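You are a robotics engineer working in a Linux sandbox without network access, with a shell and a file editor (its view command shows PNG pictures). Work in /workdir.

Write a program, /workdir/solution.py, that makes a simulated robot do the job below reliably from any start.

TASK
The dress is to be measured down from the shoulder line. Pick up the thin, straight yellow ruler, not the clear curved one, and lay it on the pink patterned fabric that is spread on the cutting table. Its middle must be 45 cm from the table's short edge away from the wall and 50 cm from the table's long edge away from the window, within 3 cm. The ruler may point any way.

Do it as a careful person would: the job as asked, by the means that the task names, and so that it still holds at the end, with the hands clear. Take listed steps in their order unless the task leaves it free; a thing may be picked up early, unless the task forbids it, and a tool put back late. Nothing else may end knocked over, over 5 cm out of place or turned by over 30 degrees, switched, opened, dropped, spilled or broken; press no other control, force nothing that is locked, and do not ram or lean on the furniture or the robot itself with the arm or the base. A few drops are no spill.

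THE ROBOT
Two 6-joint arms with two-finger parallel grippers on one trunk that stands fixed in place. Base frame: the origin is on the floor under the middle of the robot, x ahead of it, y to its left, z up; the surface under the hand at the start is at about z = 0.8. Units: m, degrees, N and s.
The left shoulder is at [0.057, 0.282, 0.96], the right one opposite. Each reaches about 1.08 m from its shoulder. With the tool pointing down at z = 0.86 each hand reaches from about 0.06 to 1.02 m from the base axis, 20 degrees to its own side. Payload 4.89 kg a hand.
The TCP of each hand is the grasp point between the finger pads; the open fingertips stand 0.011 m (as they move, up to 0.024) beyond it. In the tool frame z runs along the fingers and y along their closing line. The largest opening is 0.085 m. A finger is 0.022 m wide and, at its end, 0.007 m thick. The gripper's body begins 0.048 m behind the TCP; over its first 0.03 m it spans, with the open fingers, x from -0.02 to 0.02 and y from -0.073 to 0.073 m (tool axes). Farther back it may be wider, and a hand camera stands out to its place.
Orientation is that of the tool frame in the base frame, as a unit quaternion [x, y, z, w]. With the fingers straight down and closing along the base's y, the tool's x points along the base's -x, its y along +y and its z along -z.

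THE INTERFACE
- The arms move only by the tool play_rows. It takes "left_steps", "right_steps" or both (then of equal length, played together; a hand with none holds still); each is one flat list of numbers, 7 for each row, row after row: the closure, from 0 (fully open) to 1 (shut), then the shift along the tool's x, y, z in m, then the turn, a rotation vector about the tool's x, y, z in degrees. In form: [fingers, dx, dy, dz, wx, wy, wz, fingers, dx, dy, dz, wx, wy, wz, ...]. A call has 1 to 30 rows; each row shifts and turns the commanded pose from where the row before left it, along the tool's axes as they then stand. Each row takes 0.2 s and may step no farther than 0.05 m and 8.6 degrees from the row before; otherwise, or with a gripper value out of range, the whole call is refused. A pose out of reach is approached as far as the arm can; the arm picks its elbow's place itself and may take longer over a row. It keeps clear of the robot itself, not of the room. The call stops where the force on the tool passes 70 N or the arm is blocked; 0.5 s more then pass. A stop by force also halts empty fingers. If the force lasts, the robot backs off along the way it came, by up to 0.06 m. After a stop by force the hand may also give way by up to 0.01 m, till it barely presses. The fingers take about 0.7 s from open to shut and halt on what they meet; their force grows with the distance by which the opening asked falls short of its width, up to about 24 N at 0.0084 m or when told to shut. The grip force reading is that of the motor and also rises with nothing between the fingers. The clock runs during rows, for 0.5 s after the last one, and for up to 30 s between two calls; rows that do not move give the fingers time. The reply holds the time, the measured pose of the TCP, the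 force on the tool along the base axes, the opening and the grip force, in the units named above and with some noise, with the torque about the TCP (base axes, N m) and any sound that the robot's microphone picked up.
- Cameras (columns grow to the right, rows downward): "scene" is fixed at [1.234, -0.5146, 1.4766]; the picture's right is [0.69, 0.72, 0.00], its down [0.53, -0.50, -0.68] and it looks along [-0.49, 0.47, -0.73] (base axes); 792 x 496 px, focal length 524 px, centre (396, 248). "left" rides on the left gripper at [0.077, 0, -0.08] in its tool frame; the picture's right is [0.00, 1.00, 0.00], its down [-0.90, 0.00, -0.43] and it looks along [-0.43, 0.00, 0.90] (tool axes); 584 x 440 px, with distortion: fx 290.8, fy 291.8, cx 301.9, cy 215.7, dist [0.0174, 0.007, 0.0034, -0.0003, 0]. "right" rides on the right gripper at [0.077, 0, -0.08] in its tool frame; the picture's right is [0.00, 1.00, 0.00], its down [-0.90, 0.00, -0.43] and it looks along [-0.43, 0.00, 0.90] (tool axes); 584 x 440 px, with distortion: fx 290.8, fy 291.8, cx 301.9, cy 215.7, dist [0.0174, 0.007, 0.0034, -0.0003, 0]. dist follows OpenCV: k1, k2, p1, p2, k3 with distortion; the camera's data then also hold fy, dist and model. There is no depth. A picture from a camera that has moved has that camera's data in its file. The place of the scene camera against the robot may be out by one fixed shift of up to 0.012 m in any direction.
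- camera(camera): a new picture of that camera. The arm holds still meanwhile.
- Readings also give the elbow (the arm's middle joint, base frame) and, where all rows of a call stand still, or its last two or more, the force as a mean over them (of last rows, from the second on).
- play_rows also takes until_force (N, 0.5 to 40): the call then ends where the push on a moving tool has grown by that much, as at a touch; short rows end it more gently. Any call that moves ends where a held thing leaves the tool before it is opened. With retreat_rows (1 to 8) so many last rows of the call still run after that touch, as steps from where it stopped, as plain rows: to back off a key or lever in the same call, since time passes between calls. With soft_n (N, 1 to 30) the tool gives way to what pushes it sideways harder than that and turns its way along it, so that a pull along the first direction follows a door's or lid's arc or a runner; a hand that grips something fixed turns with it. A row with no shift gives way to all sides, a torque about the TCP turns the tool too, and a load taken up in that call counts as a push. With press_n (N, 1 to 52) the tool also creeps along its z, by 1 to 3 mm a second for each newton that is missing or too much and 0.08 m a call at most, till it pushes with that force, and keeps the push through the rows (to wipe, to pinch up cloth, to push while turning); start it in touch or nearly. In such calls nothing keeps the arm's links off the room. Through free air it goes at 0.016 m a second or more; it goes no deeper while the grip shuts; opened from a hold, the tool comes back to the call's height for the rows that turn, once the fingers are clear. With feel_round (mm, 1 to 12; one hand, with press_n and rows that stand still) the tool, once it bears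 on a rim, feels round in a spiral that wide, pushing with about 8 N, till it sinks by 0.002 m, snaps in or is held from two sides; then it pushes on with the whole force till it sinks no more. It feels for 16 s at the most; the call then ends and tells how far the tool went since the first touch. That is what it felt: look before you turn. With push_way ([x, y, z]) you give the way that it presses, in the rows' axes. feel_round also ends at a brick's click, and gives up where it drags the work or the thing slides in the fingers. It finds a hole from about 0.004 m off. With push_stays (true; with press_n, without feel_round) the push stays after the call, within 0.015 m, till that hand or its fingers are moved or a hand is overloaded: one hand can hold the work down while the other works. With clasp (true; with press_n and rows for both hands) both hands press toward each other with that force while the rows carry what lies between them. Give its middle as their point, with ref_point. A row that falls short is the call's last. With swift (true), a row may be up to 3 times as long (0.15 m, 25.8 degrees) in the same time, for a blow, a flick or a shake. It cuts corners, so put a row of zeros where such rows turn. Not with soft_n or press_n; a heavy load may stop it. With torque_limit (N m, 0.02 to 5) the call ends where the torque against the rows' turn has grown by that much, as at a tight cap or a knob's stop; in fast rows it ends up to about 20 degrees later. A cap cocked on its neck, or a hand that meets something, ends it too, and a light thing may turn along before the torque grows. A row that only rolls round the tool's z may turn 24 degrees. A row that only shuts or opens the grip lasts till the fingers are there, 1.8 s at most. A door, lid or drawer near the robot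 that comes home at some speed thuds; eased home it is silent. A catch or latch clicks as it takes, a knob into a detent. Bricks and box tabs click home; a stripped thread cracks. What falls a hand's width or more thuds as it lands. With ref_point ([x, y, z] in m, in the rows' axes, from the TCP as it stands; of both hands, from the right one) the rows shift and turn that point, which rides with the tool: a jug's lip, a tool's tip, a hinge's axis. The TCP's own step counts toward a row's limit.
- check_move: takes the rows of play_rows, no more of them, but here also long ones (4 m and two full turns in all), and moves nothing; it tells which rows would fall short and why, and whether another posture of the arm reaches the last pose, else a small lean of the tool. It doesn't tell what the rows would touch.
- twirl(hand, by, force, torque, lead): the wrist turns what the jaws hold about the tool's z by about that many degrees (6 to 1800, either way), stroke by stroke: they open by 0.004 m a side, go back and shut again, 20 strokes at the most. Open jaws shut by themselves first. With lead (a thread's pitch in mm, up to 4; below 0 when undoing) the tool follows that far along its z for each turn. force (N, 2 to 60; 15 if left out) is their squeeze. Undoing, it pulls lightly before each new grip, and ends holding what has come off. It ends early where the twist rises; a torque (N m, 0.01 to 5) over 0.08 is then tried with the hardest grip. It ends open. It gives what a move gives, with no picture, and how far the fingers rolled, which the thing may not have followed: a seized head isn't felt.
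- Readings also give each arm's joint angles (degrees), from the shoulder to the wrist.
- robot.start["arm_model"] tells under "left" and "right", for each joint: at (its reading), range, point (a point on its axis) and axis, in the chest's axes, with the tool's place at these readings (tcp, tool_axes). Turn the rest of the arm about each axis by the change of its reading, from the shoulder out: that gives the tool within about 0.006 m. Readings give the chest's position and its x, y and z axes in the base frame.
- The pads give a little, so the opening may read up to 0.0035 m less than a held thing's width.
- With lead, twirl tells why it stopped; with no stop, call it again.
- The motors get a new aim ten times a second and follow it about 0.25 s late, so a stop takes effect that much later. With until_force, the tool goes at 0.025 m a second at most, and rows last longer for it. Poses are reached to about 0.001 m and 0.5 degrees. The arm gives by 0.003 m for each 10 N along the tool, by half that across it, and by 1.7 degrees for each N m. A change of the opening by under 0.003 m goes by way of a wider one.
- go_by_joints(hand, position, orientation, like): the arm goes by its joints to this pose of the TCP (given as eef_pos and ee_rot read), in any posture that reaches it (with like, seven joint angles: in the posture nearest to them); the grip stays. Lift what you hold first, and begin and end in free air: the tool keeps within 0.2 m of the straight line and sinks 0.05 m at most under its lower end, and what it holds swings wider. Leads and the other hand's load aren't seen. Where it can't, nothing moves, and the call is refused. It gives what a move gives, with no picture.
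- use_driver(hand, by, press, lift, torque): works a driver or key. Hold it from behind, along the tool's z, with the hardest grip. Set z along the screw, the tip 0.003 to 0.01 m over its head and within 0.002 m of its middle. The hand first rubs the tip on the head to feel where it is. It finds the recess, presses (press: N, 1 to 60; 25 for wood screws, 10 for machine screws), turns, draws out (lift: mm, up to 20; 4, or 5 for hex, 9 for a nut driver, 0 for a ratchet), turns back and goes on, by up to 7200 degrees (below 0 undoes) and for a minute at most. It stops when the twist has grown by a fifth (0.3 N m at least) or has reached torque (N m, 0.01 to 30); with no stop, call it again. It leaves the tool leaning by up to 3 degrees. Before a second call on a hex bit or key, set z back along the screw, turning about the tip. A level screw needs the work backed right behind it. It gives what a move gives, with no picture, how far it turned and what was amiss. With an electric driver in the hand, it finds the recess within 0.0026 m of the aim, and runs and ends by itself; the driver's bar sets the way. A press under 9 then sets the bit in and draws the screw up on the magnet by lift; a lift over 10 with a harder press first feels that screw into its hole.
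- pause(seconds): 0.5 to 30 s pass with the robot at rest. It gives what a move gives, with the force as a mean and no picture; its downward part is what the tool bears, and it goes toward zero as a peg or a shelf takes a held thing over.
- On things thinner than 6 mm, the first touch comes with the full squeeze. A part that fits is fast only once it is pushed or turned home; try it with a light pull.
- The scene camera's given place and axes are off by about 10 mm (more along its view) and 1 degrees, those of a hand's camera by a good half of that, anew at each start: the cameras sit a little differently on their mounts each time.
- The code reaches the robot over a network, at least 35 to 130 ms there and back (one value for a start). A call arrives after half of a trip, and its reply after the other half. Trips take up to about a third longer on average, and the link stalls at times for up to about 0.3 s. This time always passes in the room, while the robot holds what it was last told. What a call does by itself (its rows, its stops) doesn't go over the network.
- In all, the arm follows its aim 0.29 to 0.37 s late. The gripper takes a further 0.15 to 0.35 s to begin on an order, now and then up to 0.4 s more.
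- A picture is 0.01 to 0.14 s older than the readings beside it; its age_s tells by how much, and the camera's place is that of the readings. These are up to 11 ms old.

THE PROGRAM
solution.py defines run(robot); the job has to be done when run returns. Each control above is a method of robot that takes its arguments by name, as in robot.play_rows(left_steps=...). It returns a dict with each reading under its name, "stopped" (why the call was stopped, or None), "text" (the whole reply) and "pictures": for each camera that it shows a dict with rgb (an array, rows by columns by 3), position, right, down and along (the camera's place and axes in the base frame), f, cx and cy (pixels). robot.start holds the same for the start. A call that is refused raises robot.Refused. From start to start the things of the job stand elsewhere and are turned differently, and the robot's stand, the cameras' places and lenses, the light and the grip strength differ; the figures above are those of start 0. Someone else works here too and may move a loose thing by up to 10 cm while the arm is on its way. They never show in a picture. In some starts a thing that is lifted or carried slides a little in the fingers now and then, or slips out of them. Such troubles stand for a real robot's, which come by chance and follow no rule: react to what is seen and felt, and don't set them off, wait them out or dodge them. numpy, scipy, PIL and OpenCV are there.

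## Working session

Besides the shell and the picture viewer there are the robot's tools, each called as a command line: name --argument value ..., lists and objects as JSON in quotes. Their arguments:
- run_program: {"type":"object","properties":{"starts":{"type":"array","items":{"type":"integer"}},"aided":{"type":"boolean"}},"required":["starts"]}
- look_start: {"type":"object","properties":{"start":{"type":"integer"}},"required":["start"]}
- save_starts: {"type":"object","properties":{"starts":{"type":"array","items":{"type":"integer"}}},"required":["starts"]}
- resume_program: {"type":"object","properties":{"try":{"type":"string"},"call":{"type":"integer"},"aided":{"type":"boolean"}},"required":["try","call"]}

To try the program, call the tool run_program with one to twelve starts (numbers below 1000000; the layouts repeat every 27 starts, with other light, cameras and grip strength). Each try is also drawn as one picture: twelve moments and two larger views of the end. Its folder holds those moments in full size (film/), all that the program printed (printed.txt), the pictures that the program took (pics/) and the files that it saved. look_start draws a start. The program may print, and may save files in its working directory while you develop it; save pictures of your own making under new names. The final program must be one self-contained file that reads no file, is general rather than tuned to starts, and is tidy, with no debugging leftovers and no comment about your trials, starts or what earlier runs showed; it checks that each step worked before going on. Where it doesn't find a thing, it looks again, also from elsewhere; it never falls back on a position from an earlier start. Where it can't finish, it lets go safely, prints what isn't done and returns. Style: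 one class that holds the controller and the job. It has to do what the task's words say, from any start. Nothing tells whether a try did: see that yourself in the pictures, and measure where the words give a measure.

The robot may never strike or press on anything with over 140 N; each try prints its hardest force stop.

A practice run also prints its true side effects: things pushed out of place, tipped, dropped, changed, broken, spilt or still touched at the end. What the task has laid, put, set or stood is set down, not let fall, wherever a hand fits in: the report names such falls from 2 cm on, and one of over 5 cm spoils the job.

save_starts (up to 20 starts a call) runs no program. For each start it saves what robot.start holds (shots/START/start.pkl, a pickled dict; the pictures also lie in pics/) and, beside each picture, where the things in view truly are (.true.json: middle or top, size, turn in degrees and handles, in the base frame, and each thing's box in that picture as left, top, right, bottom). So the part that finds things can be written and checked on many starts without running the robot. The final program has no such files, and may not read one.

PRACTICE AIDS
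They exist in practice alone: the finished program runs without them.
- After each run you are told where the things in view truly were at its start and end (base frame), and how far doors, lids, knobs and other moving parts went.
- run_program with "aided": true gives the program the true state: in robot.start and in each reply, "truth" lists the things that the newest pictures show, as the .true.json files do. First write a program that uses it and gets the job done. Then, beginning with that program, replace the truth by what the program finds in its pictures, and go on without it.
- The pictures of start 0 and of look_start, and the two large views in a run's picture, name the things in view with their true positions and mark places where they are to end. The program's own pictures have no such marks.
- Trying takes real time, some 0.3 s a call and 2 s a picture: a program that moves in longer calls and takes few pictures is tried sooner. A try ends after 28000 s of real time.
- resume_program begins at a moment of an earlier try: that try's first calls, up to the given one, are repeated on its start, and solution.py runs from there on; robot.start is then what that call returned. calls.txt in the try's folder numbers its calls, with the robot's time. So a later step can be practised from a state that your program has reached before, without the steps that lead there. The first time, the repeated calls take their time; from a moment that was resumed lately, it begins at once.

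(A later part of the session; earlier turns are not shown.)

View /workdir/pics/m0.png

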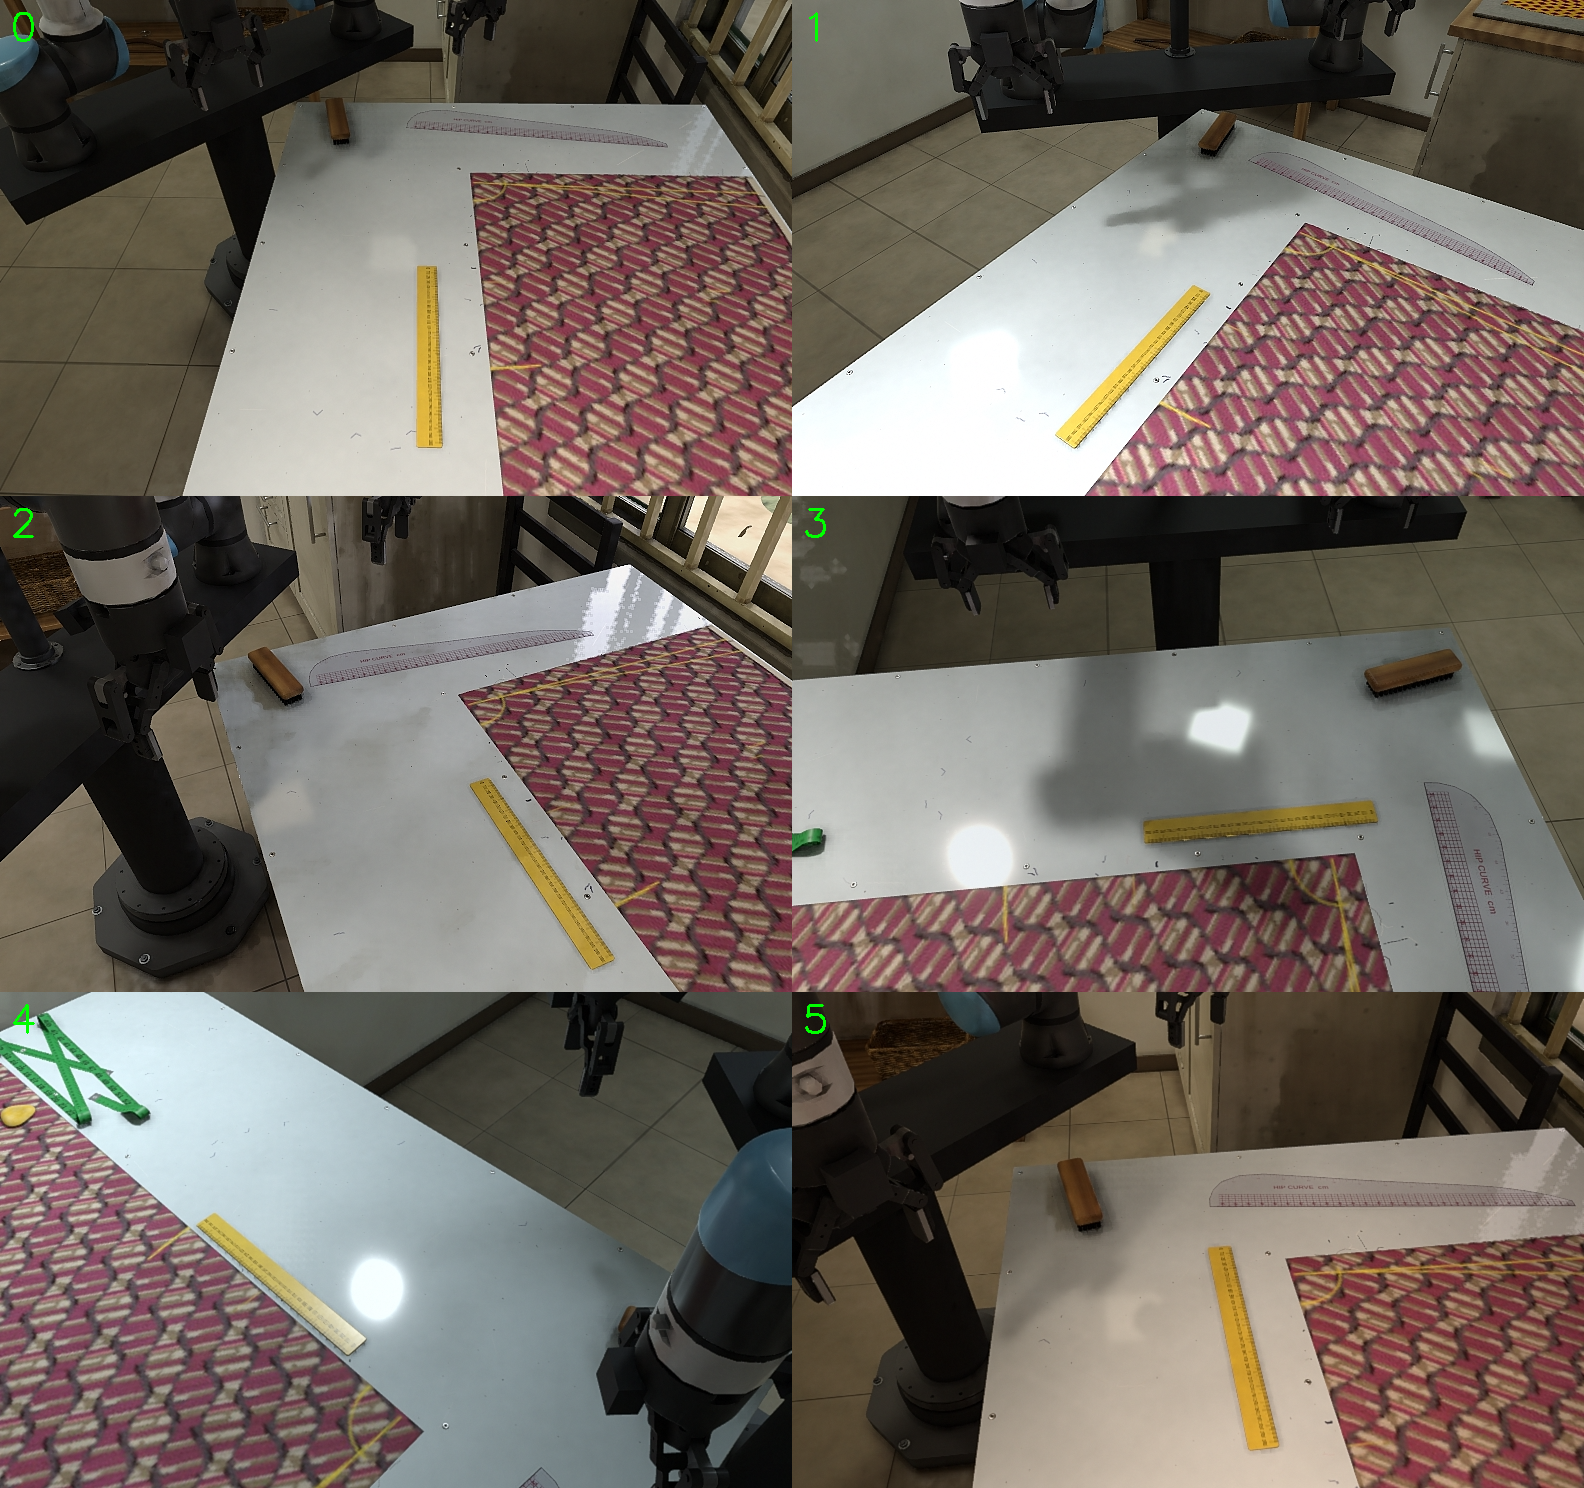

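View /workdir/pics/m6.png

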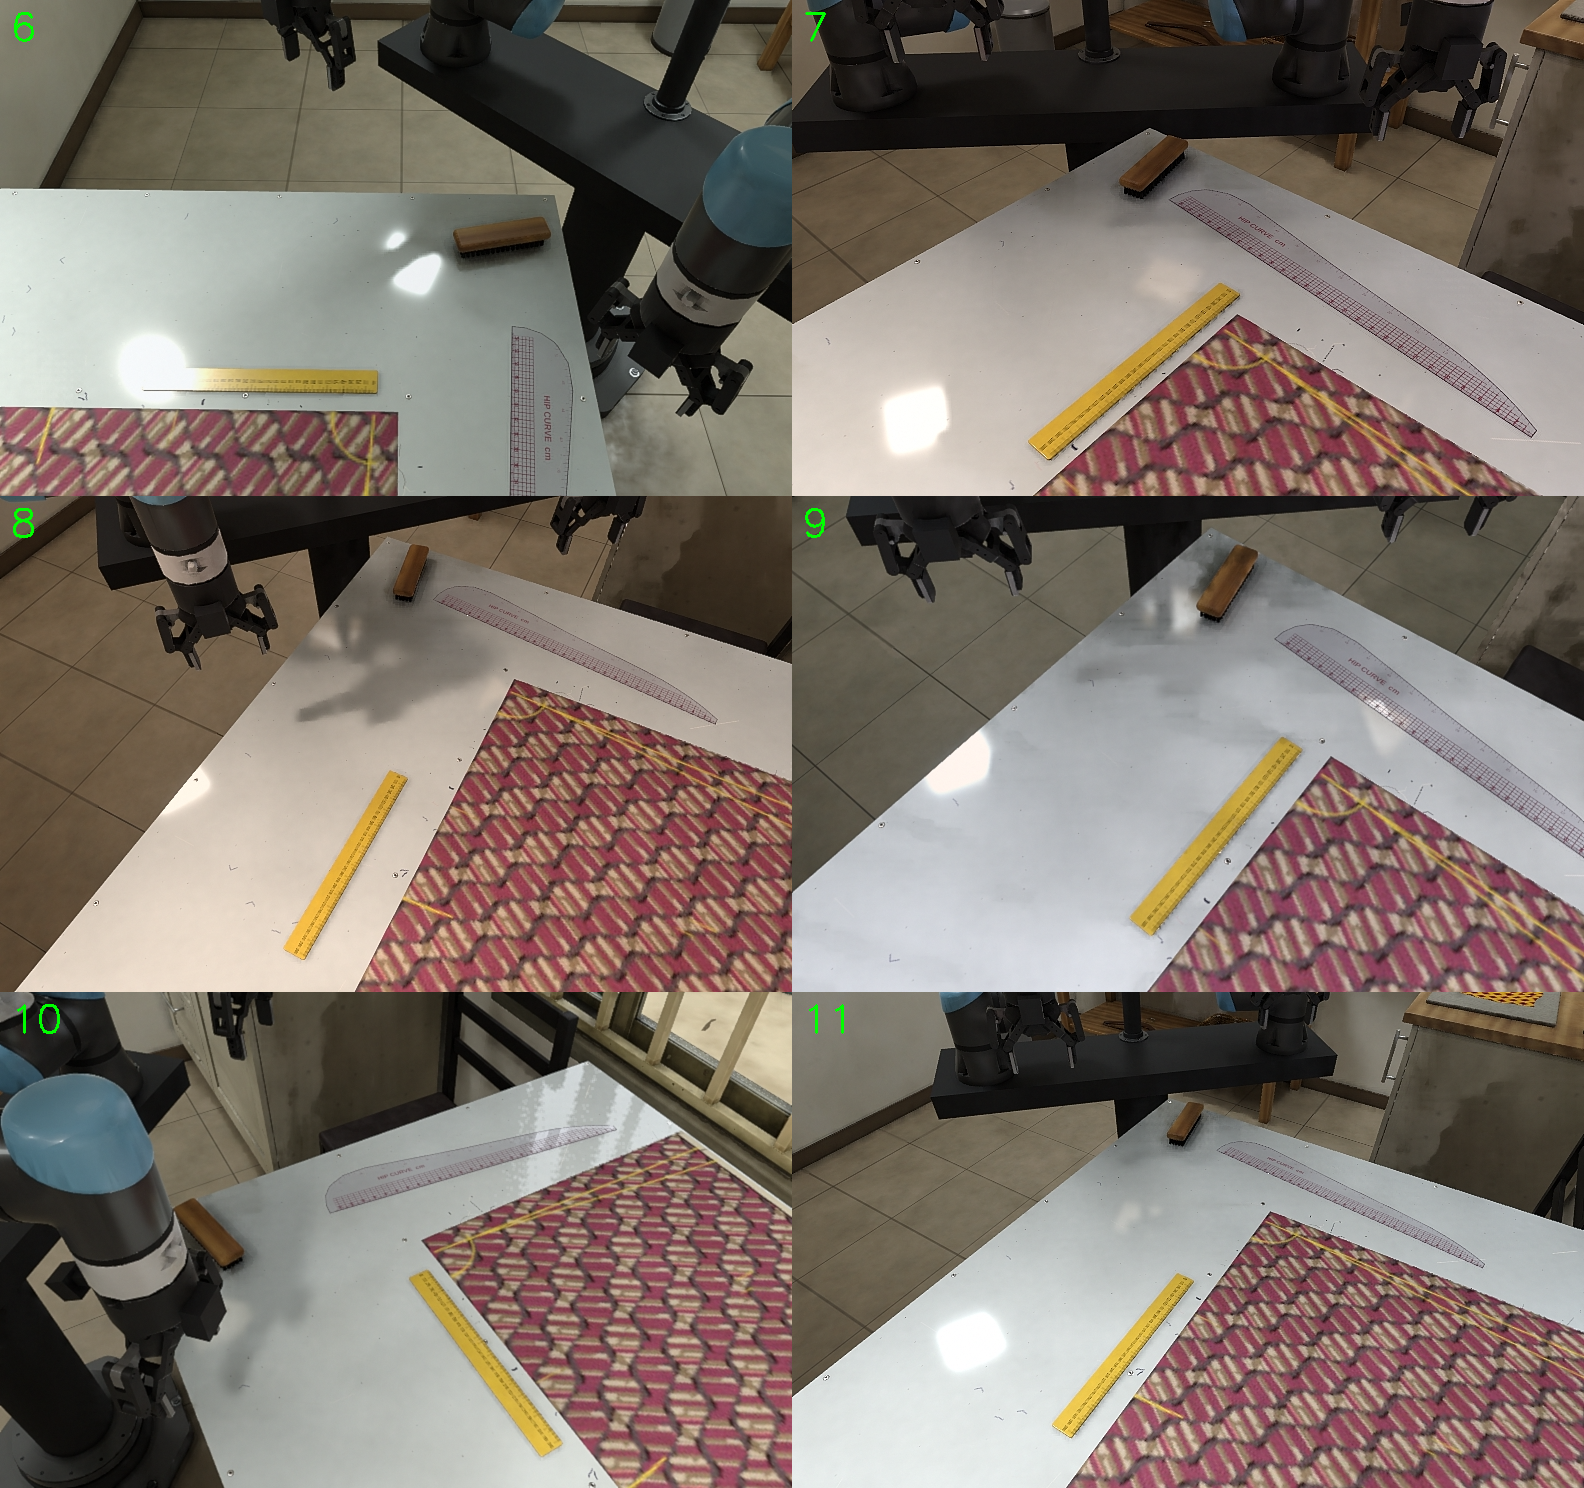

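View /workdir/pics/m12.png

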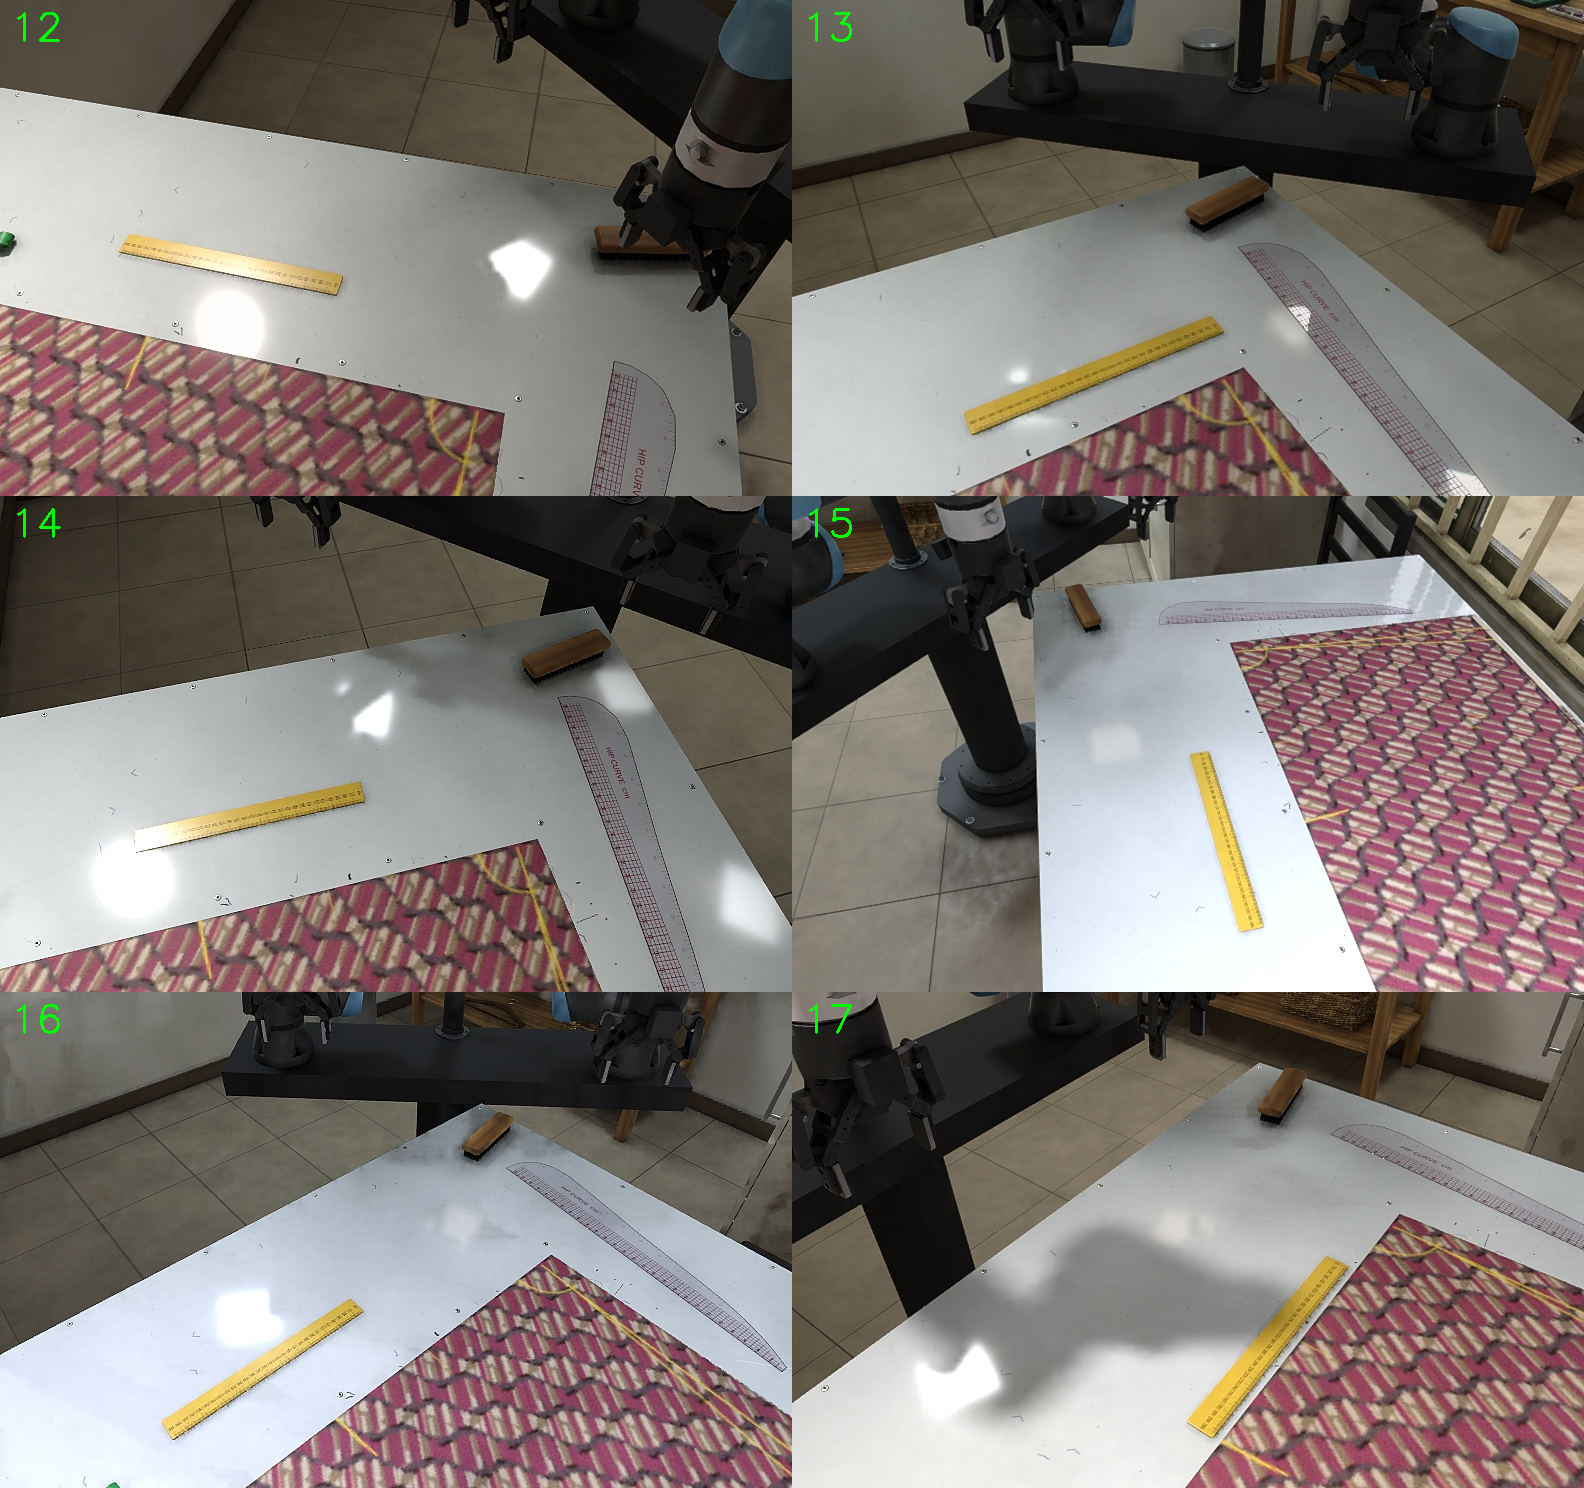

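```bash
cd /workdir; cat > dev.py <<'E'
import pickle,json,numpy as np,cv2
from PIL import Image
def load(i): return pickle.load(open(f'shots/{i}/start.pkl','rb'))
def things(i):
    d={}
    for c in ('scene','left','right'):
        for x in json.load(open(f'shots/{i}/pics/000_{c}.true.json'))['things']: d[x['name']]=x
    return d
def frame_from_brush(b):
    a=np.radians(b['yaw']-12); u=np.array([np.cos(a),np.sin(a)]); v=np.array([-u[1],u[0]])
    a0=np.radians(-45); u0=np.array([np.cos(a0),np.sin(a0)]); v0=np.array([-u0[1],u0[0]])
    d=np.array([0.933,0.099])-[0.414,0.067]
    goal=np.array(b['centre'][:2])+u*(d@u0)+v*(d@v0)
    return goal-0.45*u-0.5*v,u,v,goal
def project(p,P):
    d=P-p['position']; z=np.maximum(d@p['along'],1e-3); x=d@p['right']/z; y=d@p['down']/z
    if 'dist' in p:
        k1,k2,p1,p2,k3=p['dist']; r=np.minimum(x*x+y*y,4); g=1+k1*r+k2*r*r+k3*r**3
        x,y=x*g+2*p1*x*y+p2*(r+2*x*x),y*g+p1*(r+2*y*y)+2*p2*x*y
    return p['f']*x+p['cx'],p.get('fy',p['f'])*y+p['cy']
def top(p,x0=0,x1=1.6,y0=-0.9,y1=0.9,res=0.003):
    X,Y=np.meshgrid(np.arange(x0,x1,res),np.arange(y1,y0,-res))
    u,v=project(p,np.dstack([X,Y,X*0+0.8]))
    return cv2.remap(p['rgb'],u.astype('f'),v.astype('f'),cv2.INTER_LINEAR)
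E
python3 - <<'E'
from dev import *
rows=[]
for i in (0,3):
    s=load(i); c,u,v,g=frame_from_brush(things(i)['clothes brush']); r=[]
    px=lambda q:(int(q[0]/.003),int((0.9-q[1])/.003))
    for k in ('scene','left','right'):
        t=top(s['pictures'][k])
        for q in [c+u*a for a in np.arange(0,1.5,.1)]+[c+v*a for a in np.arange(0,1.05,.1)]+[g]: cv2.circle(t,px(q),2,(0,255,0),-1)
        r.append(t)
    rows.append(np.hstack(r))
Image.fromarray(np.vstack(rows)).save('pics/top.png')
for i in range(20):
    t=things(i);c,u,v,g=frame_from_brush(t['clothes brush']); r=np.array(t['ruler']['centre'][:2])
    L=np.array([.06,.42]);R=np.array([.06,-.42]);n=np.linalg.norm
    s=load(i)
    print(i,c.round(3),g.round(3),'ruler uv',((r-c)@u).round(3),((r-c)@v).round(3),'ruler L/R %.3f %.3f goal L/R %.3f %.3f'%(n(r-L),n(r-R),n(g-L),n(g-R)),[ (round(p['f']),p['rgb'].shape[:2]) for p in s['pictures'].values()], (s['pictures']['left']['position']-s['left_eef_pos']).round(3), s['pictures']['left']['along'])
E
```

```text
0 [0.261 0.064] [0.933 0.099] ruler uv 0.673 0.305 ruler L/R 1.085 0.920 goal L/R 0.930 1.016 [(524, (496, 792)), (291, (440, 584)), (291, (440, 584))] [-0.077 -0.     0.08 ] [ 4.313e-01 -6.000e-04 -9.022e-01]
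1 [ 0.261 -0.007] [0.933 0.028] ruler uv 0.666 0.33 ruler L/R 1.124 0.923 goal L/R 0.957 0.981 [(533, (496, 792)), (291, (440, 584)), (291, (440, 584))] [-0.077 -0.001  0.079] [ 0.431  -0.0017 -0.9024]
2 [0.225 0.1  ] [0.897 0.135] ruler uv 0.615 0.335 ruler L/R 0.985 0.896 goal L/R 0.884 1.004 [(603, (496, 792)), (291, (440, 584)), (291, (440, 584))] [-0.079  0.     0.078] [ 4.298e-01 -7.000e-04 -9.029e-01]
3 [0.48  0.411] [ 0.98  -0.039] ruler uv 0.378 0.337 ruler L/R 0.850 0.882 goal L/R 1.028 0.995 [(636, (496, 792)), (291, (440, 584)), (291, (440, 584))] [-0.077 -0.     0.08 ] [ 0.431  -0.0014 -0.9024]
4 [0.261 0.064] [0.933 0.099] ruler uv 0.551 0.371 ruler L/R 0.981 0.924 goal L/R 0.930 1.016 [(681, (496, 792)), (291, (440, 584)), (291, (440, 584))] [-0.077 -0.001  0.08 ] [ 4.292e-01 -2.000e-04 -9.032e-01]
5 [0.296 0.1  ] [0.968 0.135] ruler uv 0.387 0.306 ruler L/R 0.819 0.861 goal L/R 0.952 1.064 [(632, (496, 792)), (291, (440, 584)), (291, (440, 584))] [-0.077  0.001  0.079] [ 4.297e-01  1.000e-04 -9.030e-01]
6 [ 0.261 -0.007] [0.933 0.028] ruler uv 0.447 0.353 ruler L/R 0.912 0.841 goal L/R 0.957 0.981 [(626, (496, 792)), (291, (440, 584)), (291, (440, 584))] [-0.077 -0.     0.08 ] [ 4.302e-01 -8.000e-04 -9.028e-01]
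7 [0.225 0.1  ] [0.897 0.135] ruler uv 0.391 0.361 ruler L/R 0.776 0.857 goal L/R 0.884 1.004 [(655, (496, 792)), (291, (440, 584)), (291, (440, 584))] [-0.076  0.     0.079] [ 4.309e-01 -6.000e-04 -9.024e-01]
8 [0.261 0.064] [0.933 0.099] ruler uv 0.69 0.299 ruler L/R 1.101 0.924 goal L/R 0.930 1.016 [(554, (496, 792)), (291, (440, 584)), (291, (440, 584))] [-0.077  0.     0.078] [ 4.314e-01 -3.000e-04 -9.021e-01]
9 [0.261 0.064] [0.933 0.099] ruler uv 0.434 0.344 ruler L/R 0.861 0.861 goal L/R 0.930 1.016 [(643, (496, 792)), (291, (440, 584)), (291, (440, 584))] [-0.076 -0.     0.08 ] [ 0.4309 -0.0018 -0.9024]
10 [0.296 0.1  ] [0.968 0.135] ruler uv 0.476 0.356 ruler L/R 0.919 0.933 goal L/R 0.952 1.064 [(632, (496, 792)), (291, (440, 584)), (291, (440, 584))] [-0.076  0.     0.079] [ 0.4294  0.0015 -0.9031]
11 [0.296 0.029] [0.968 0.064] ruler uv 0.648 0.344 ruler L/R 1.117 0.967 goal L/R 0.975 1.029 [(506, (496, 792)), (291, (440, 584)), (291, (440, 584))] [-0.076 -0.     0.079] [ 0.4301 -0.0015 -0.9028]
12 [0.261 0.064] [0.933 0.099] ruler uv 0.655 0.265 ruler L/R 1.061 0.877 goal L/R 0.930 1.016 [(681, (496, 792)), (291, (440, 584)), (291, (440, 584))] [-0.077 -0.     0.079] [ 4.298e-01  6.000e-04 -9.029e-01]
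13 [0.261 0.064] [0.933 0.099] ruler uv 0.408 0.32 ruler L/R 0.830 0.831 goal L/R 0.930 1.016 [(640, (496, 792)), (291, (440, 584)), (291, (440, 584))] [-0.077  0.001  0.079] [ 0.4305  0.     -0.9026]
14 [0.261 0.064] [0.933 0.099] ruler uv 0.63 0.266 ruler L/R 1.036 0.865 goal L/R 0.930 1.016 [(640, (496, 792)), (291, (440, 584)), (291, (440, 584))] [-0.076 -0.     0.079] [ 4.303e-01 -7.000e-04 -9.027e-01]
15 [0.261 0.064] [0.933 0.099] ruler uv 0.702 0.268 ruler L/R 1.107 0.904 goal L/R 0.930 1.016 [(536, (496, 792)), (291, (440, 584)), (291, (440, 584))] [-0.076 -0.     0.079] [ 4.312e-01 -5.000e-04 -9.023e-01]
16 [0.261 0.064] [0.933 0.099] ruler uv 0.728 0.266 ruler L/R 1.133 0.918 goal L/R 0.930 1.016 [(592, (496, 792)), (291, (440, 584)), (291, (440, 584))] [-0.076 -0.     0.079] [ 0.4307  0.0016 -0.9025]
17 [0.48  0.511] [0.98  0.061] ruler uv 0.56 0.369 ruler L/R 0.918 0.872 goal L/R 0.987 1.038 [(681, (496, 792)), (291, (440, 584)), (291, (440, 584))] [-0.076  0.     0.079] [ 4.295e-01 -4.000e-04 -9.030e-01]
18 [0.225 0.1  ] [0.897 0.135] ruler uv 0.714 0.291 ruler L/R 1.073 0.903 goal L/R 0.884 1.004 [(503, (496, 792)), (291, (440, 584)), (291, (440, 584))] [-0.076 -0.     0.08 ] [ 4.298e-01  3.000e-04 -9.030e-01]
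19 [0.225 0.1  ] [0.897 0.135] ruler uv 0.369 0.267 ruler L/R 0.729 0.761 goal L/R 0.884 1.004 [(681, (496, 792)), (291, (440, 584)), (291, (440, 584))] [-0.077 -0.001  0.079] [ 4.294e-01  6.000e-04 -9.031e-01]
```

View /workdir/pics/top.png

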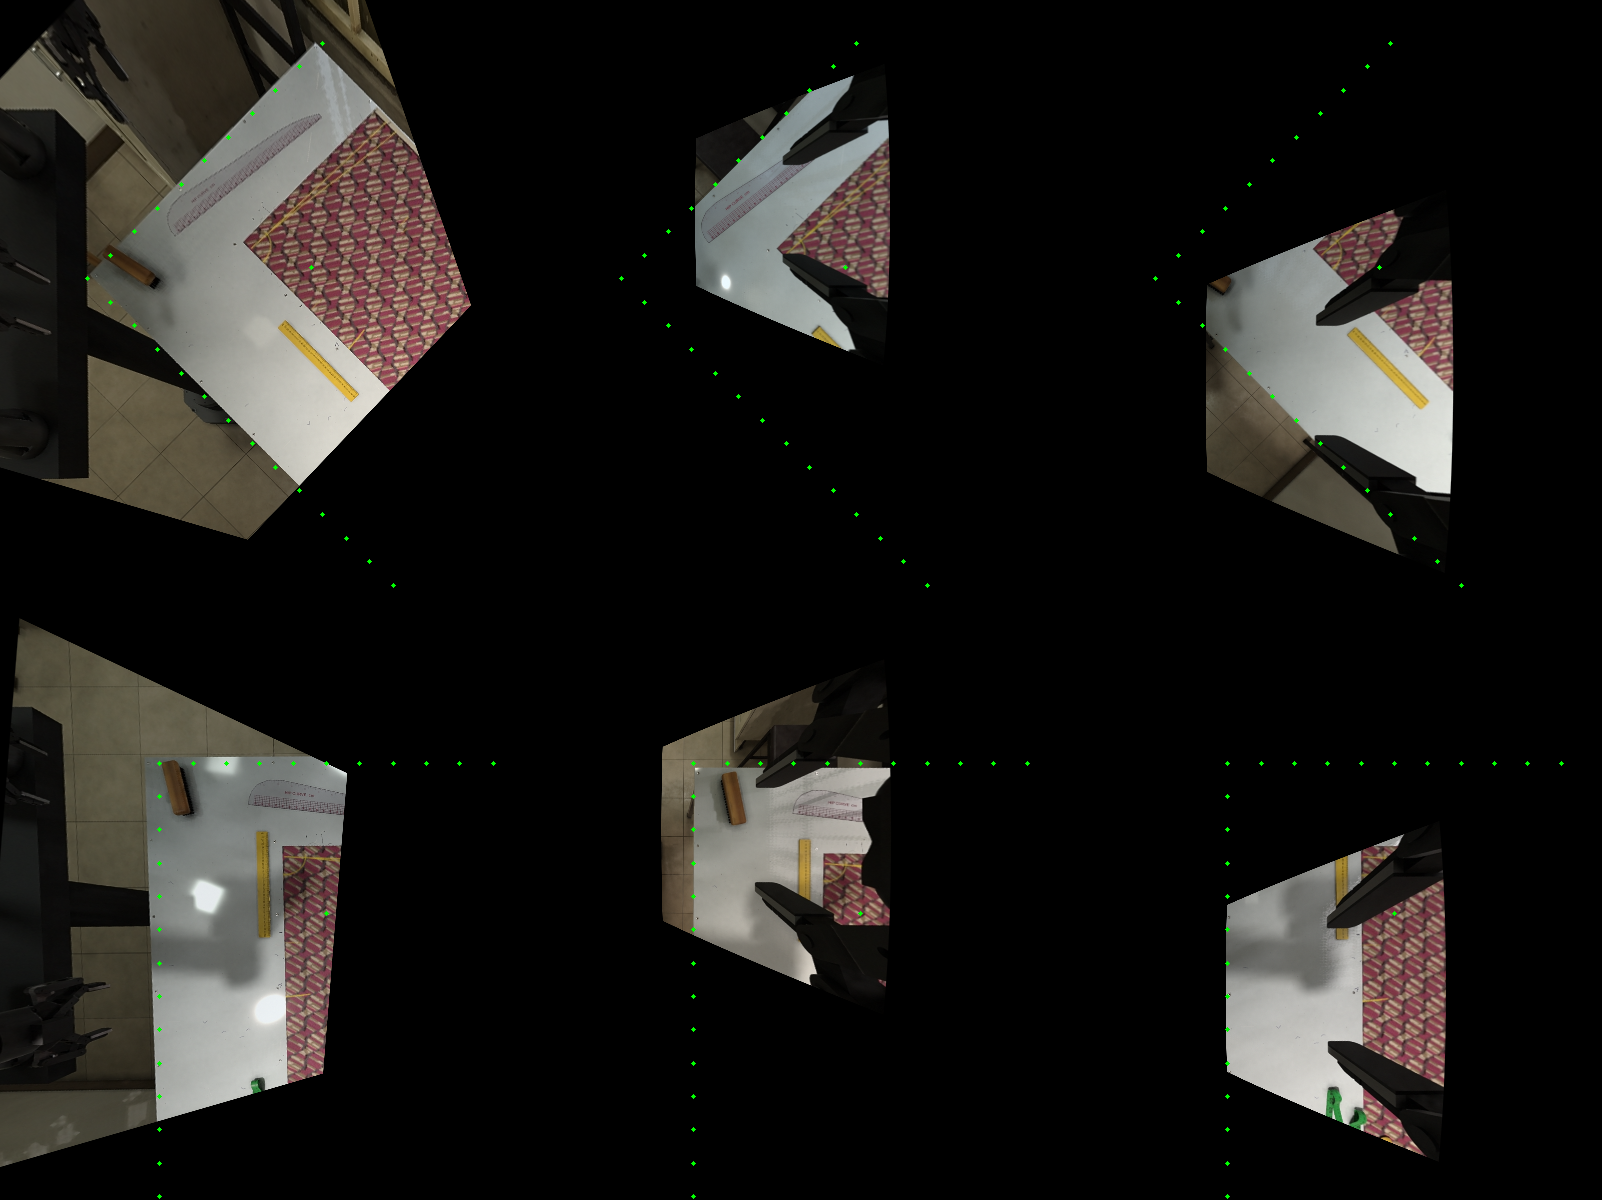

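look_start --start 3

```text
time: 0.0
left_eef_pos: [0.5199, 0.2094, 1.0466]
left_ee_rot: [0.0, 1.0, 0.0, 0.0]
left_force: [0.4, 0.3, 0.7]
left_moment: [-0.01, 0.01, 0.02]
left_finger_gap: 0.0853
left_finger_force: 0.1
left_joint angles: [9.2, 1.0, 0.0, 103.2, 104.2, 90.0, 9.2]
left_elbow: [0.0674, 0.4135, 1.3822]
right_eef_pos: [0.609, -0.2547, 1.0324]
right_ee_rot: [0.0, 1.0, 0.0, 0.0]
right_force: [0.7, -0.5, 0.6]
right_moment: [-0.01, -0.03, 0.01]
right_finger_gap: 0.0853
right_finger_force: 0.1
right_joint angles: [3.2, 10.8, 0.0, 94.5, 105.2, 90.0, 3.3]
right_elbow: [0.1405, -0.4088, 1.3807]
chest position: [-0.0001, -0.0001, 0.9601]
chest axes: [[1.0, -0.0002, 0.0], [0.0002, 1.0, 0.0], [0.0, 0.0, 1.0]]
pictures: runs/002_start3/pics/000_scene.png, runs/002_start3/pics/000_right.png, runs/002_start3/pics/000_left.png
```

View /workdir/runs/002_start3/pics/000_scene.png

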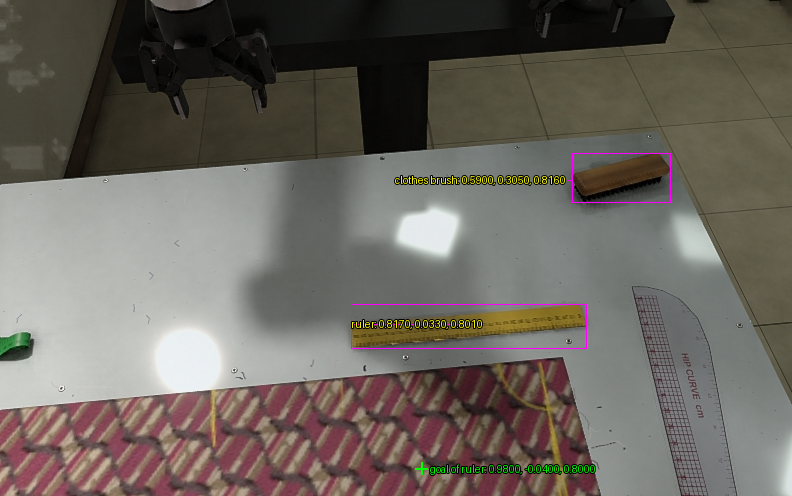

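```bash
cd /workdir; cat > solution.py <<'E'
import pickle, numpy as np
from scipy.spatial.transform import Rotation as Rot
def axes(yaw, lean=0):
    return (Rot.from_euler('ZY',[yaw,-lean],degrees=True)).as_matrix()@np.diag([-1.,1,-1])
class X:
    def __init__(s,robot):
        s.r=robot; s.s=robot.start; s.g={'left':0,'right':0}; s.shots=[]
    def pose(s,h): return np.array(s.s[h+'_eef_pos']),Rot.from_quat(s.s[h+'_ee_rot']).as_matrix()
    def move(s,T,step=0.03,turn=7,minrows=1,**kw):
        n=minrows;P={}
        for h,(p,R) in T.items():
            p0,R0=s.pose(h); w=Rot.from_matrix(R0.T@R).as_rotvec(degrees=True); d=np.array(p)-p0
            n=max(n,int(np.ceil(np.linalg.norm(d)/step)),int(np.ceil(np.linalg.norm(w)/turn))); P[h]=(R0,d,w)
        rows={h:[[s.g[h],*((R0@Rot.from_rotvec(w*i/n,degrees=True).as_matrix()).T@d/n),*(w/n)] for i in range(n)] for h,(R0,d,w) in P.items()}
        for k in range(0,n,30):
            s.s=s.r.play_rows(**{h+'_steps':[float(x) for x in np.ravel(r[k:k+30])] for h,r in rows.items()},**kw)
            if s.s['stopped']: break
        for h in T: s.log(h,np.round(T[h][0],4))
    def log(s,h,x=''):
        q=s.s; print(q['time'],h,x,q[h+'_eef_pos'],'F',q[h+'_force'],'M',q[h+'_moment'],'gap',q[h+'_finger_gap'],q[h+'_finger_force'],q[h+'_joint angles'],q['stopped'],list(q.get('pictures',{})))
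    def grip(s,h,g,n=5):
        s.g[h]=g; s.s=s.r.play_rows(**{h+'_steps':[g,0,0,0,0,0,0]*n}); s.log(h,'grip')
    def shot(s,c,tag):
        q=s.r.camera(camera=c); s.shots.append(dict(cam=c,tag=tag,pic=q['pictures'][c],state={k:v for k,v in q.items() if k!='pictures'}))
        print('shot',c,tag,[ (t['centre'],t['yaw'],t['tilt']) for t in q.get('truth',[]) if t['name']=='ruler'] if isinstance(q.get('truth'),list) else q.get('truth'))
        return q
def run(robot):
    x=X(robot); tr=robot.start['truth']; print(tr)
    th={t['name']:t for t in (tr if isinstance(tr,list) else tr['things'])}
    b=th['clothes brush']; a=np.radians(b['yaw']+33); goal=np.array(b['centre'][:2])+np.array([[np.cos(a),-np.sin(a)],[np.sin(a),np.cos(a)]])@[0.519,0.032]
    try:
        for k,(px,py,pz,yaw,lean) in enumerate([(0.5,0.25,1.17,0,0),(0.55,0.3,1.15,-70,0),(0.7,0.3,1.12,-140,0),(0.65,0.25,1.15,0,-20),(0.6,0.2,1.1,70,0),(0.72,0.2,1.08,140,0)]):
            x.move({'left':([px,py,pz],axes(yaw,lean)),'right':([px,-py,pz],axes(-yaw,lean))},turn=8)
            q=x.shot('left',f's{k}'); x.shot('right',f's{k}')
        print(q['text']); print(x.s['text'])
        x.move({'left':([.5,.42,1.1],axes(0)),'right':([.6,-.3,1.1],axes(0))},turn=8)
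        h='right'; q=x.shot('scene','pre'); tr=q['truth']; th={t['name']:t for t in (tr if isinstance(tr,list) else tr['things'])}
        c=np.array(th['ruler']['centre']); c[2]=0.8; yaw=th['ruler']['yaw']; lean=22; off=0.05
        def tcp(c,yaw,up):
            R=axes(yaw,lean); d=np.array([np.cos(np.radians(yaw)),np.sin(np.radians(yaw)),0])
            return c-off*d-R@[0.011,0,0.0225]+[0,0,up],R
        d=np.array([np.cos(np.radians(yaw)),np.sin(np.radians(yaw)),0])
        x.move({h:(c-0.13*d+[0,0,.24],axes(yaw,10))}); q=x.shot(h,'over')
        tr=q['truth']; th={t['name']:t for t in (tr if isinstance(tr,list) else tr['things'])}
        c=np.array(th['ruler']['centre']); c[2]=0.8; yaw=th['ruler']['yaw']
        x.g[h]=1-0.054/0.085
        x.move({h:tcp(c,yaw,0.06)}); x.shot(h,'hover')
        x.move({h:tcp(c,yaw,0.012)}); x.shot(h,'low')
        x.move({h:tcp(c,yaw,-0.01)},step=0.001,until_force=3); print(x.s['text'])
        x.grip(h,x.g[h],2)
        x.grip(h,1,7); x.shot(h,'grasp')
        x.move({h:tcp(c,yaw,0.04)},step=0.008); x.shot(h,'lift'); x.shot('scene','lift')
        g=np.array([*goal,0.8]); gy=np.degrees(np.arctan2(g[1]+.42,g[0]-.06))-7
        x.move({h:tcp(g,gy,0.04)},step=0.02,turn=5); x.shot(h,'carry')
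        x.move({h:tcp(g,gy,0.008)},step=0.008)
        x.move({h:tcp(g,gy,-0.01)},step=0.001,until_force=3)
        x.grip(h,1-0.054/0.085,5); x.shot(h,'open')
        x.move({h:tcp(g,gy,0.05)},step=0.01)
        d=np.array([np.cos(np.radians(gy)),np.sin(np.radians(gy)),0]); x.g[h]=0
        x.move({h:(g-0.16*d+[0,0,.24],axes(gy,10))}); x.shot(h,'after'); x.shot('scene','after'); print('goal',goal)
    finally:
        pickle.dump(x.shots,open('shots.pkl','wb'))
E
```

```text
(no output)
```

run_program --starts '[0,3]' --aided true

```text
start 0: the program ran to its end; ended at 54 s after 43 calls; force stops 0; side effects: ruler was let fall 3 cm into its place; picture: runs/003_start0/film.png
truly, at the start (base frame, m): ruler middle [0.953, -0.197, 0.801], turned -45.0 degrees; cutting table top [1.179, 0.002, 0.8], turned -45.0 degrees; curved ruler middle [0.719, 0.379, 0.801], turned -52.0 degrees; clothes brush middle [0.414, 0.067, 0.816], turned -33.0 degrees
truly, at the end (base frame, m): ruler middle [0.954, -0.109, 0.802], turned -27.0 degrees; cutting table top [1.179, 0.002, 0.8], turned -45.0 degrees; curved ruler middle [0.719, 0.379, 0.801], turned -52.0 degrees; clothes brush middle [0.414, 0.067, 0.816], turned -33.0 degrees
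: [13.1, 63.2, 0.0, 45.4, 120.5, 108.3, 55.9]
right_elbow: [0.4283, -0.3285, 1.1528]
right joints allow a turn about the tool's z of: [120.0, -230.0]
chest position: [-0.0, 0.0001, 0.96]
chest axes: [[1.0, 0.0, 0.0], [0.0, 1.0, 0.0], [0.0, 0.0, 1.0]]
stopped in row 19 (right hand): the force on the tool changed by as much as was asked; the commanded pose now lies on the row's line, as far along as the tool got
34.6 right grip [0.9197, -0.1608, 0.823] F [0.2, 0.2, 0.3] M [0.0, 0.01, 0.03] gap 0.0542 0.2 [13.1, 63.2, 0.0, 45.4, 120.5, 108.3, 55.9] None []
37.3 right grip [0.9193, -0.1608, 0.8255] F [0.0, -0.1, 5.6] M [-0.05, 0.06, 0.04] gap 0.0338 23.6 [13.1, 62.9, 0.0, 45.6, 120.6, 108.5, 56.0] None []
shot right grasp [([0.954, -0.196, 0.801], -45.0, 0)]
39.0 right [ 0.9189 -0.1629  0.865 ] [0.9187, -0.1631, 0.8618] F [0.4, 0.8, 0.4] M [0.04, 0.0, 0.0] gap 0.0338 24.2 [13.0, 60.7, 0.0, 44.6, 117.2, 108.4, 55.9] None []
shot right lift [([0.953, -0.198, 0.837], -45.0, 0)]
shot scene lift [([0.953, -0.198, 0.838], -46.0, 0)]
41.6 right [0.8888 0.0796 0.865 ] [0.902, -0.0199, 0.8632] F [0.1, 0.0, -0.4] M [0.01, 0.01, 0.06] gap 0.0 18.4 [19.5, 61.6, 0.0, 44.7, 126.7, 99.1, 22.3] stopped in row 10 (right hand): the held thing left the tool; the commanded pose is now the measured one []
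shot right carry [([0.954, -0.11, 0.802], -27.0, 0)]
45.1 right [0.8888 0.0796 0.833 ] [0.8892, 0.08, 0.8319] F [-0.2, 1.0, 0.0] M [-0.03, -0.02, -0.02] gap 0.0 18.0 [23.1, 68.7, 0.0, 35.4, 125.9, 89.9, -0.8] None []
47.5 right [0.8888 0.0796 0.815 ] [0.8895, 0.0797, 0.8276] F [-0.1, 0.1, 0.2] M [-0.01, -0.02, -0.03] gap 0.0 18.5 [23.1, 68.9, 0.0, 35.5, 126.3, 89.9, -0.7] stopped in row 9 (right hand): the force on the tool changed by as much as was asked; the commanded pose now lies on the row's line, as far along as the tool got []
50.1 right grip [0.8894, 0.0797, 0.827] F [0.0, -0.8, -1.0] M [0.03, 0.0, -0.05] gap 0.0543 0.1 [23.1, 68.9, 0.0, 35.6, 126.4, 89.9, -0.7] None []
shot right open [([0.954, -0.109, 0.802], -27.0, 0)]
51.8 right [0.8888 0.0796 0.875 ] [0.8873, 0.0797, 0.8756] F [0.3, 0.2, -0.5] M [-0.02, 0.0, 0.01] gap 0.0543 0.1 [23.0, 65.8, 0.0, 34.9, 122.8, 89.3, -0.6] None []
53.9 right [0.7865 0.0346 1.04  ] [0.7864, 0.0361, 1.0402] F [-0.8, 0.4, -0.6] M [-0.01, 0.02, -0.01] gap 0.085 0.0 [23.1, 47.6, 0.0, 40.3, 98.1, 89.9, -0.5] None []
shot right after [([0.954, -0.109, 0.802], -27.0, 0)]
shot scene after [([0.954, -0.109, 0.802], -27.0, 0)]
goal [0.933 0.099]

start 3: the program ran to its end; ended at 89 s after 49 calls; force stops 0; side effects: none; picture: runs/003_start3/film.png
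truly, at the start (base frame, m): ruler middle [0.817, 0.033, 0.801], turned -90.0 degrees; cutting table top [1.085, -0.282, 0.8], turned -90.0 degrees; clothes brush middle [0.59, 0.305, 0.816], turned -78.0 degrees
truly, at the end (base frame, m): ruler middle [0.741, 0.086, 0.801], turned -95.0 degrees; cutting table top [1.085, -0.282, 0.8], turned -90.0 degrees; clothes brush middle [0.59, 0.305, 0.816], turned -78.0 degrees
: [-0.0098, 0.3905, 1.3762]
right_eef_pos: [0.7947, 0.0682, 0.8439]
right_ee_rot: [0.672, 0.724, -0.098, 0.123]
right_force: [0.2, -0.5, 0.5]
right_moment: [-0.04, 0.01, -0.03]
right_finger_gap: 0.0539
right_finger_force: 0.0
right_joint angles: [29.5, 80.6, 0.0, 1.3, 75.1, 106.9, 116.1]
right_elbow: [0.4235, -0.2037, 1.0291]
right joints allow a turn about the tool's z of: [50.0, -290.0]
chest position: [-0.0001, -0.0001, 0.9601]
chest axes: [[1.0, 0.0, 0.0], [0.0, 1.0, 0.0], [0.0, 0.0, 1.0]]
68.0 right grip [0.7947, 0.0682, 0.844] F [-0.2, 0.0, 0.6] M [0.02, -0.01, 0.01] gap 0.0539 0.1 [29.5, 80.5, 0.0, 1.3, 75.1, 106.9, 116.1] None []
71.0 right grip [0.7952, 0.0685, 0.8435] F [1.0, -0.1, 0.6] M [-0.01, 0.0, 0.01] gap 0.0 22.7 [29.5, 79.8, 0.0, 2.9, 76.2, 107.1, 116.2] None []
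shot right grasp [([0.741, 0.086, 0.801], -95.0, 0)]
72.1 right [0.817  0.0812 0.865 ] [0.7952, 0.0685, 0.8434] F [0.0, -0.5, -0.1] M [0.01, -0.02, 0.02] gap 0.0 22.3 [29.5, 79.8, 0.0, 2.9, 76.2, 107.1, 116.2] None []
shot right lift [([0.741, 0.086, 0.801], -95.0, 0)]
shot scene lift [([0.741, 0.086, 0.801], -95.0, 0)]
77.6 right [ 0.9331 -0.0522  0.865 ] [0.9328, -0.0529, 0.8659] F [-0.2, -0.3, 1.7] M [0.02, 0.02, 0.0] gap 0.0 23.0 [14.6, 62.1, 0.0, 43.7, 128.1, 89.9, -0.6] None []
shot right carry [([0.741, 0.086, 0.801], -95.0, 0)]
79.5 right [ 0.9331 -0.0522  0.833 ] [0.932, -0.0532, 0.833] F [-0.4, 0.7, -0.5] M [0.0, 0.02, -0.02] gap 0.0 22.2 [14.6, 64.1, 0.0, 44.5, 130.3, 89.8, -0.5] None []
81.9 right [ 0.9331 -0.0522  0.815 ] [0.9316, -0.0529, 0.8278] F [0.9, -1.1, 0.8] M [0.01, 0.0, -0.03] gap 0.0 22.3 [14.6, 64.4, 0.0, 44.6, 130.7, 89.7, -1.0] stopped in row 9 (right hand): the force on the tool changed by as much as was asked; the commanded pose now lies on the row's line, as far along as the tool got []
84.3 right grip [0.9316, -0.052, 0.828] F [0.3, -0.4, 0.0] M [0.02, -0.01, -0.02] gap 0.0545 0.1 [14.7, 64.5, 0.0, 44.5, 130.6, 89.7, -0.9] None []
shot right open [([0.741, 0.086, 0.801], -95.0, 0)]
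86.2 right [ 0.9331 -0.0522  0.875 ] [0.933, -0.0524, 0.8747] F [0.5, -0.7, 0.3] M [-0.01, 0.02, -0.02] gap 0.0545 0.1 [14.7, 61.8, 0.0, 42.9, 126.9, 90.0, -0.5] None []
88.5 right [ 0.8254 -0.0821  1.04  ] [0.8281, -0.0824, 1.0397] F [0.0, 0.3, 0.2] M [-0.01, 0.02, -0.02] gap 0.0852 0.1 [14.4, 44.0, 0.0, 46.7, 100.8, 89.5, -1.3] None []
shot right after [([0.741, 0.086, 0.801], -95.0, 0)]
shot scene after [([0.741, 0.086, 0.801], -95.0, 0)]
goal [ 0.97961584 -0.039361  ]
```

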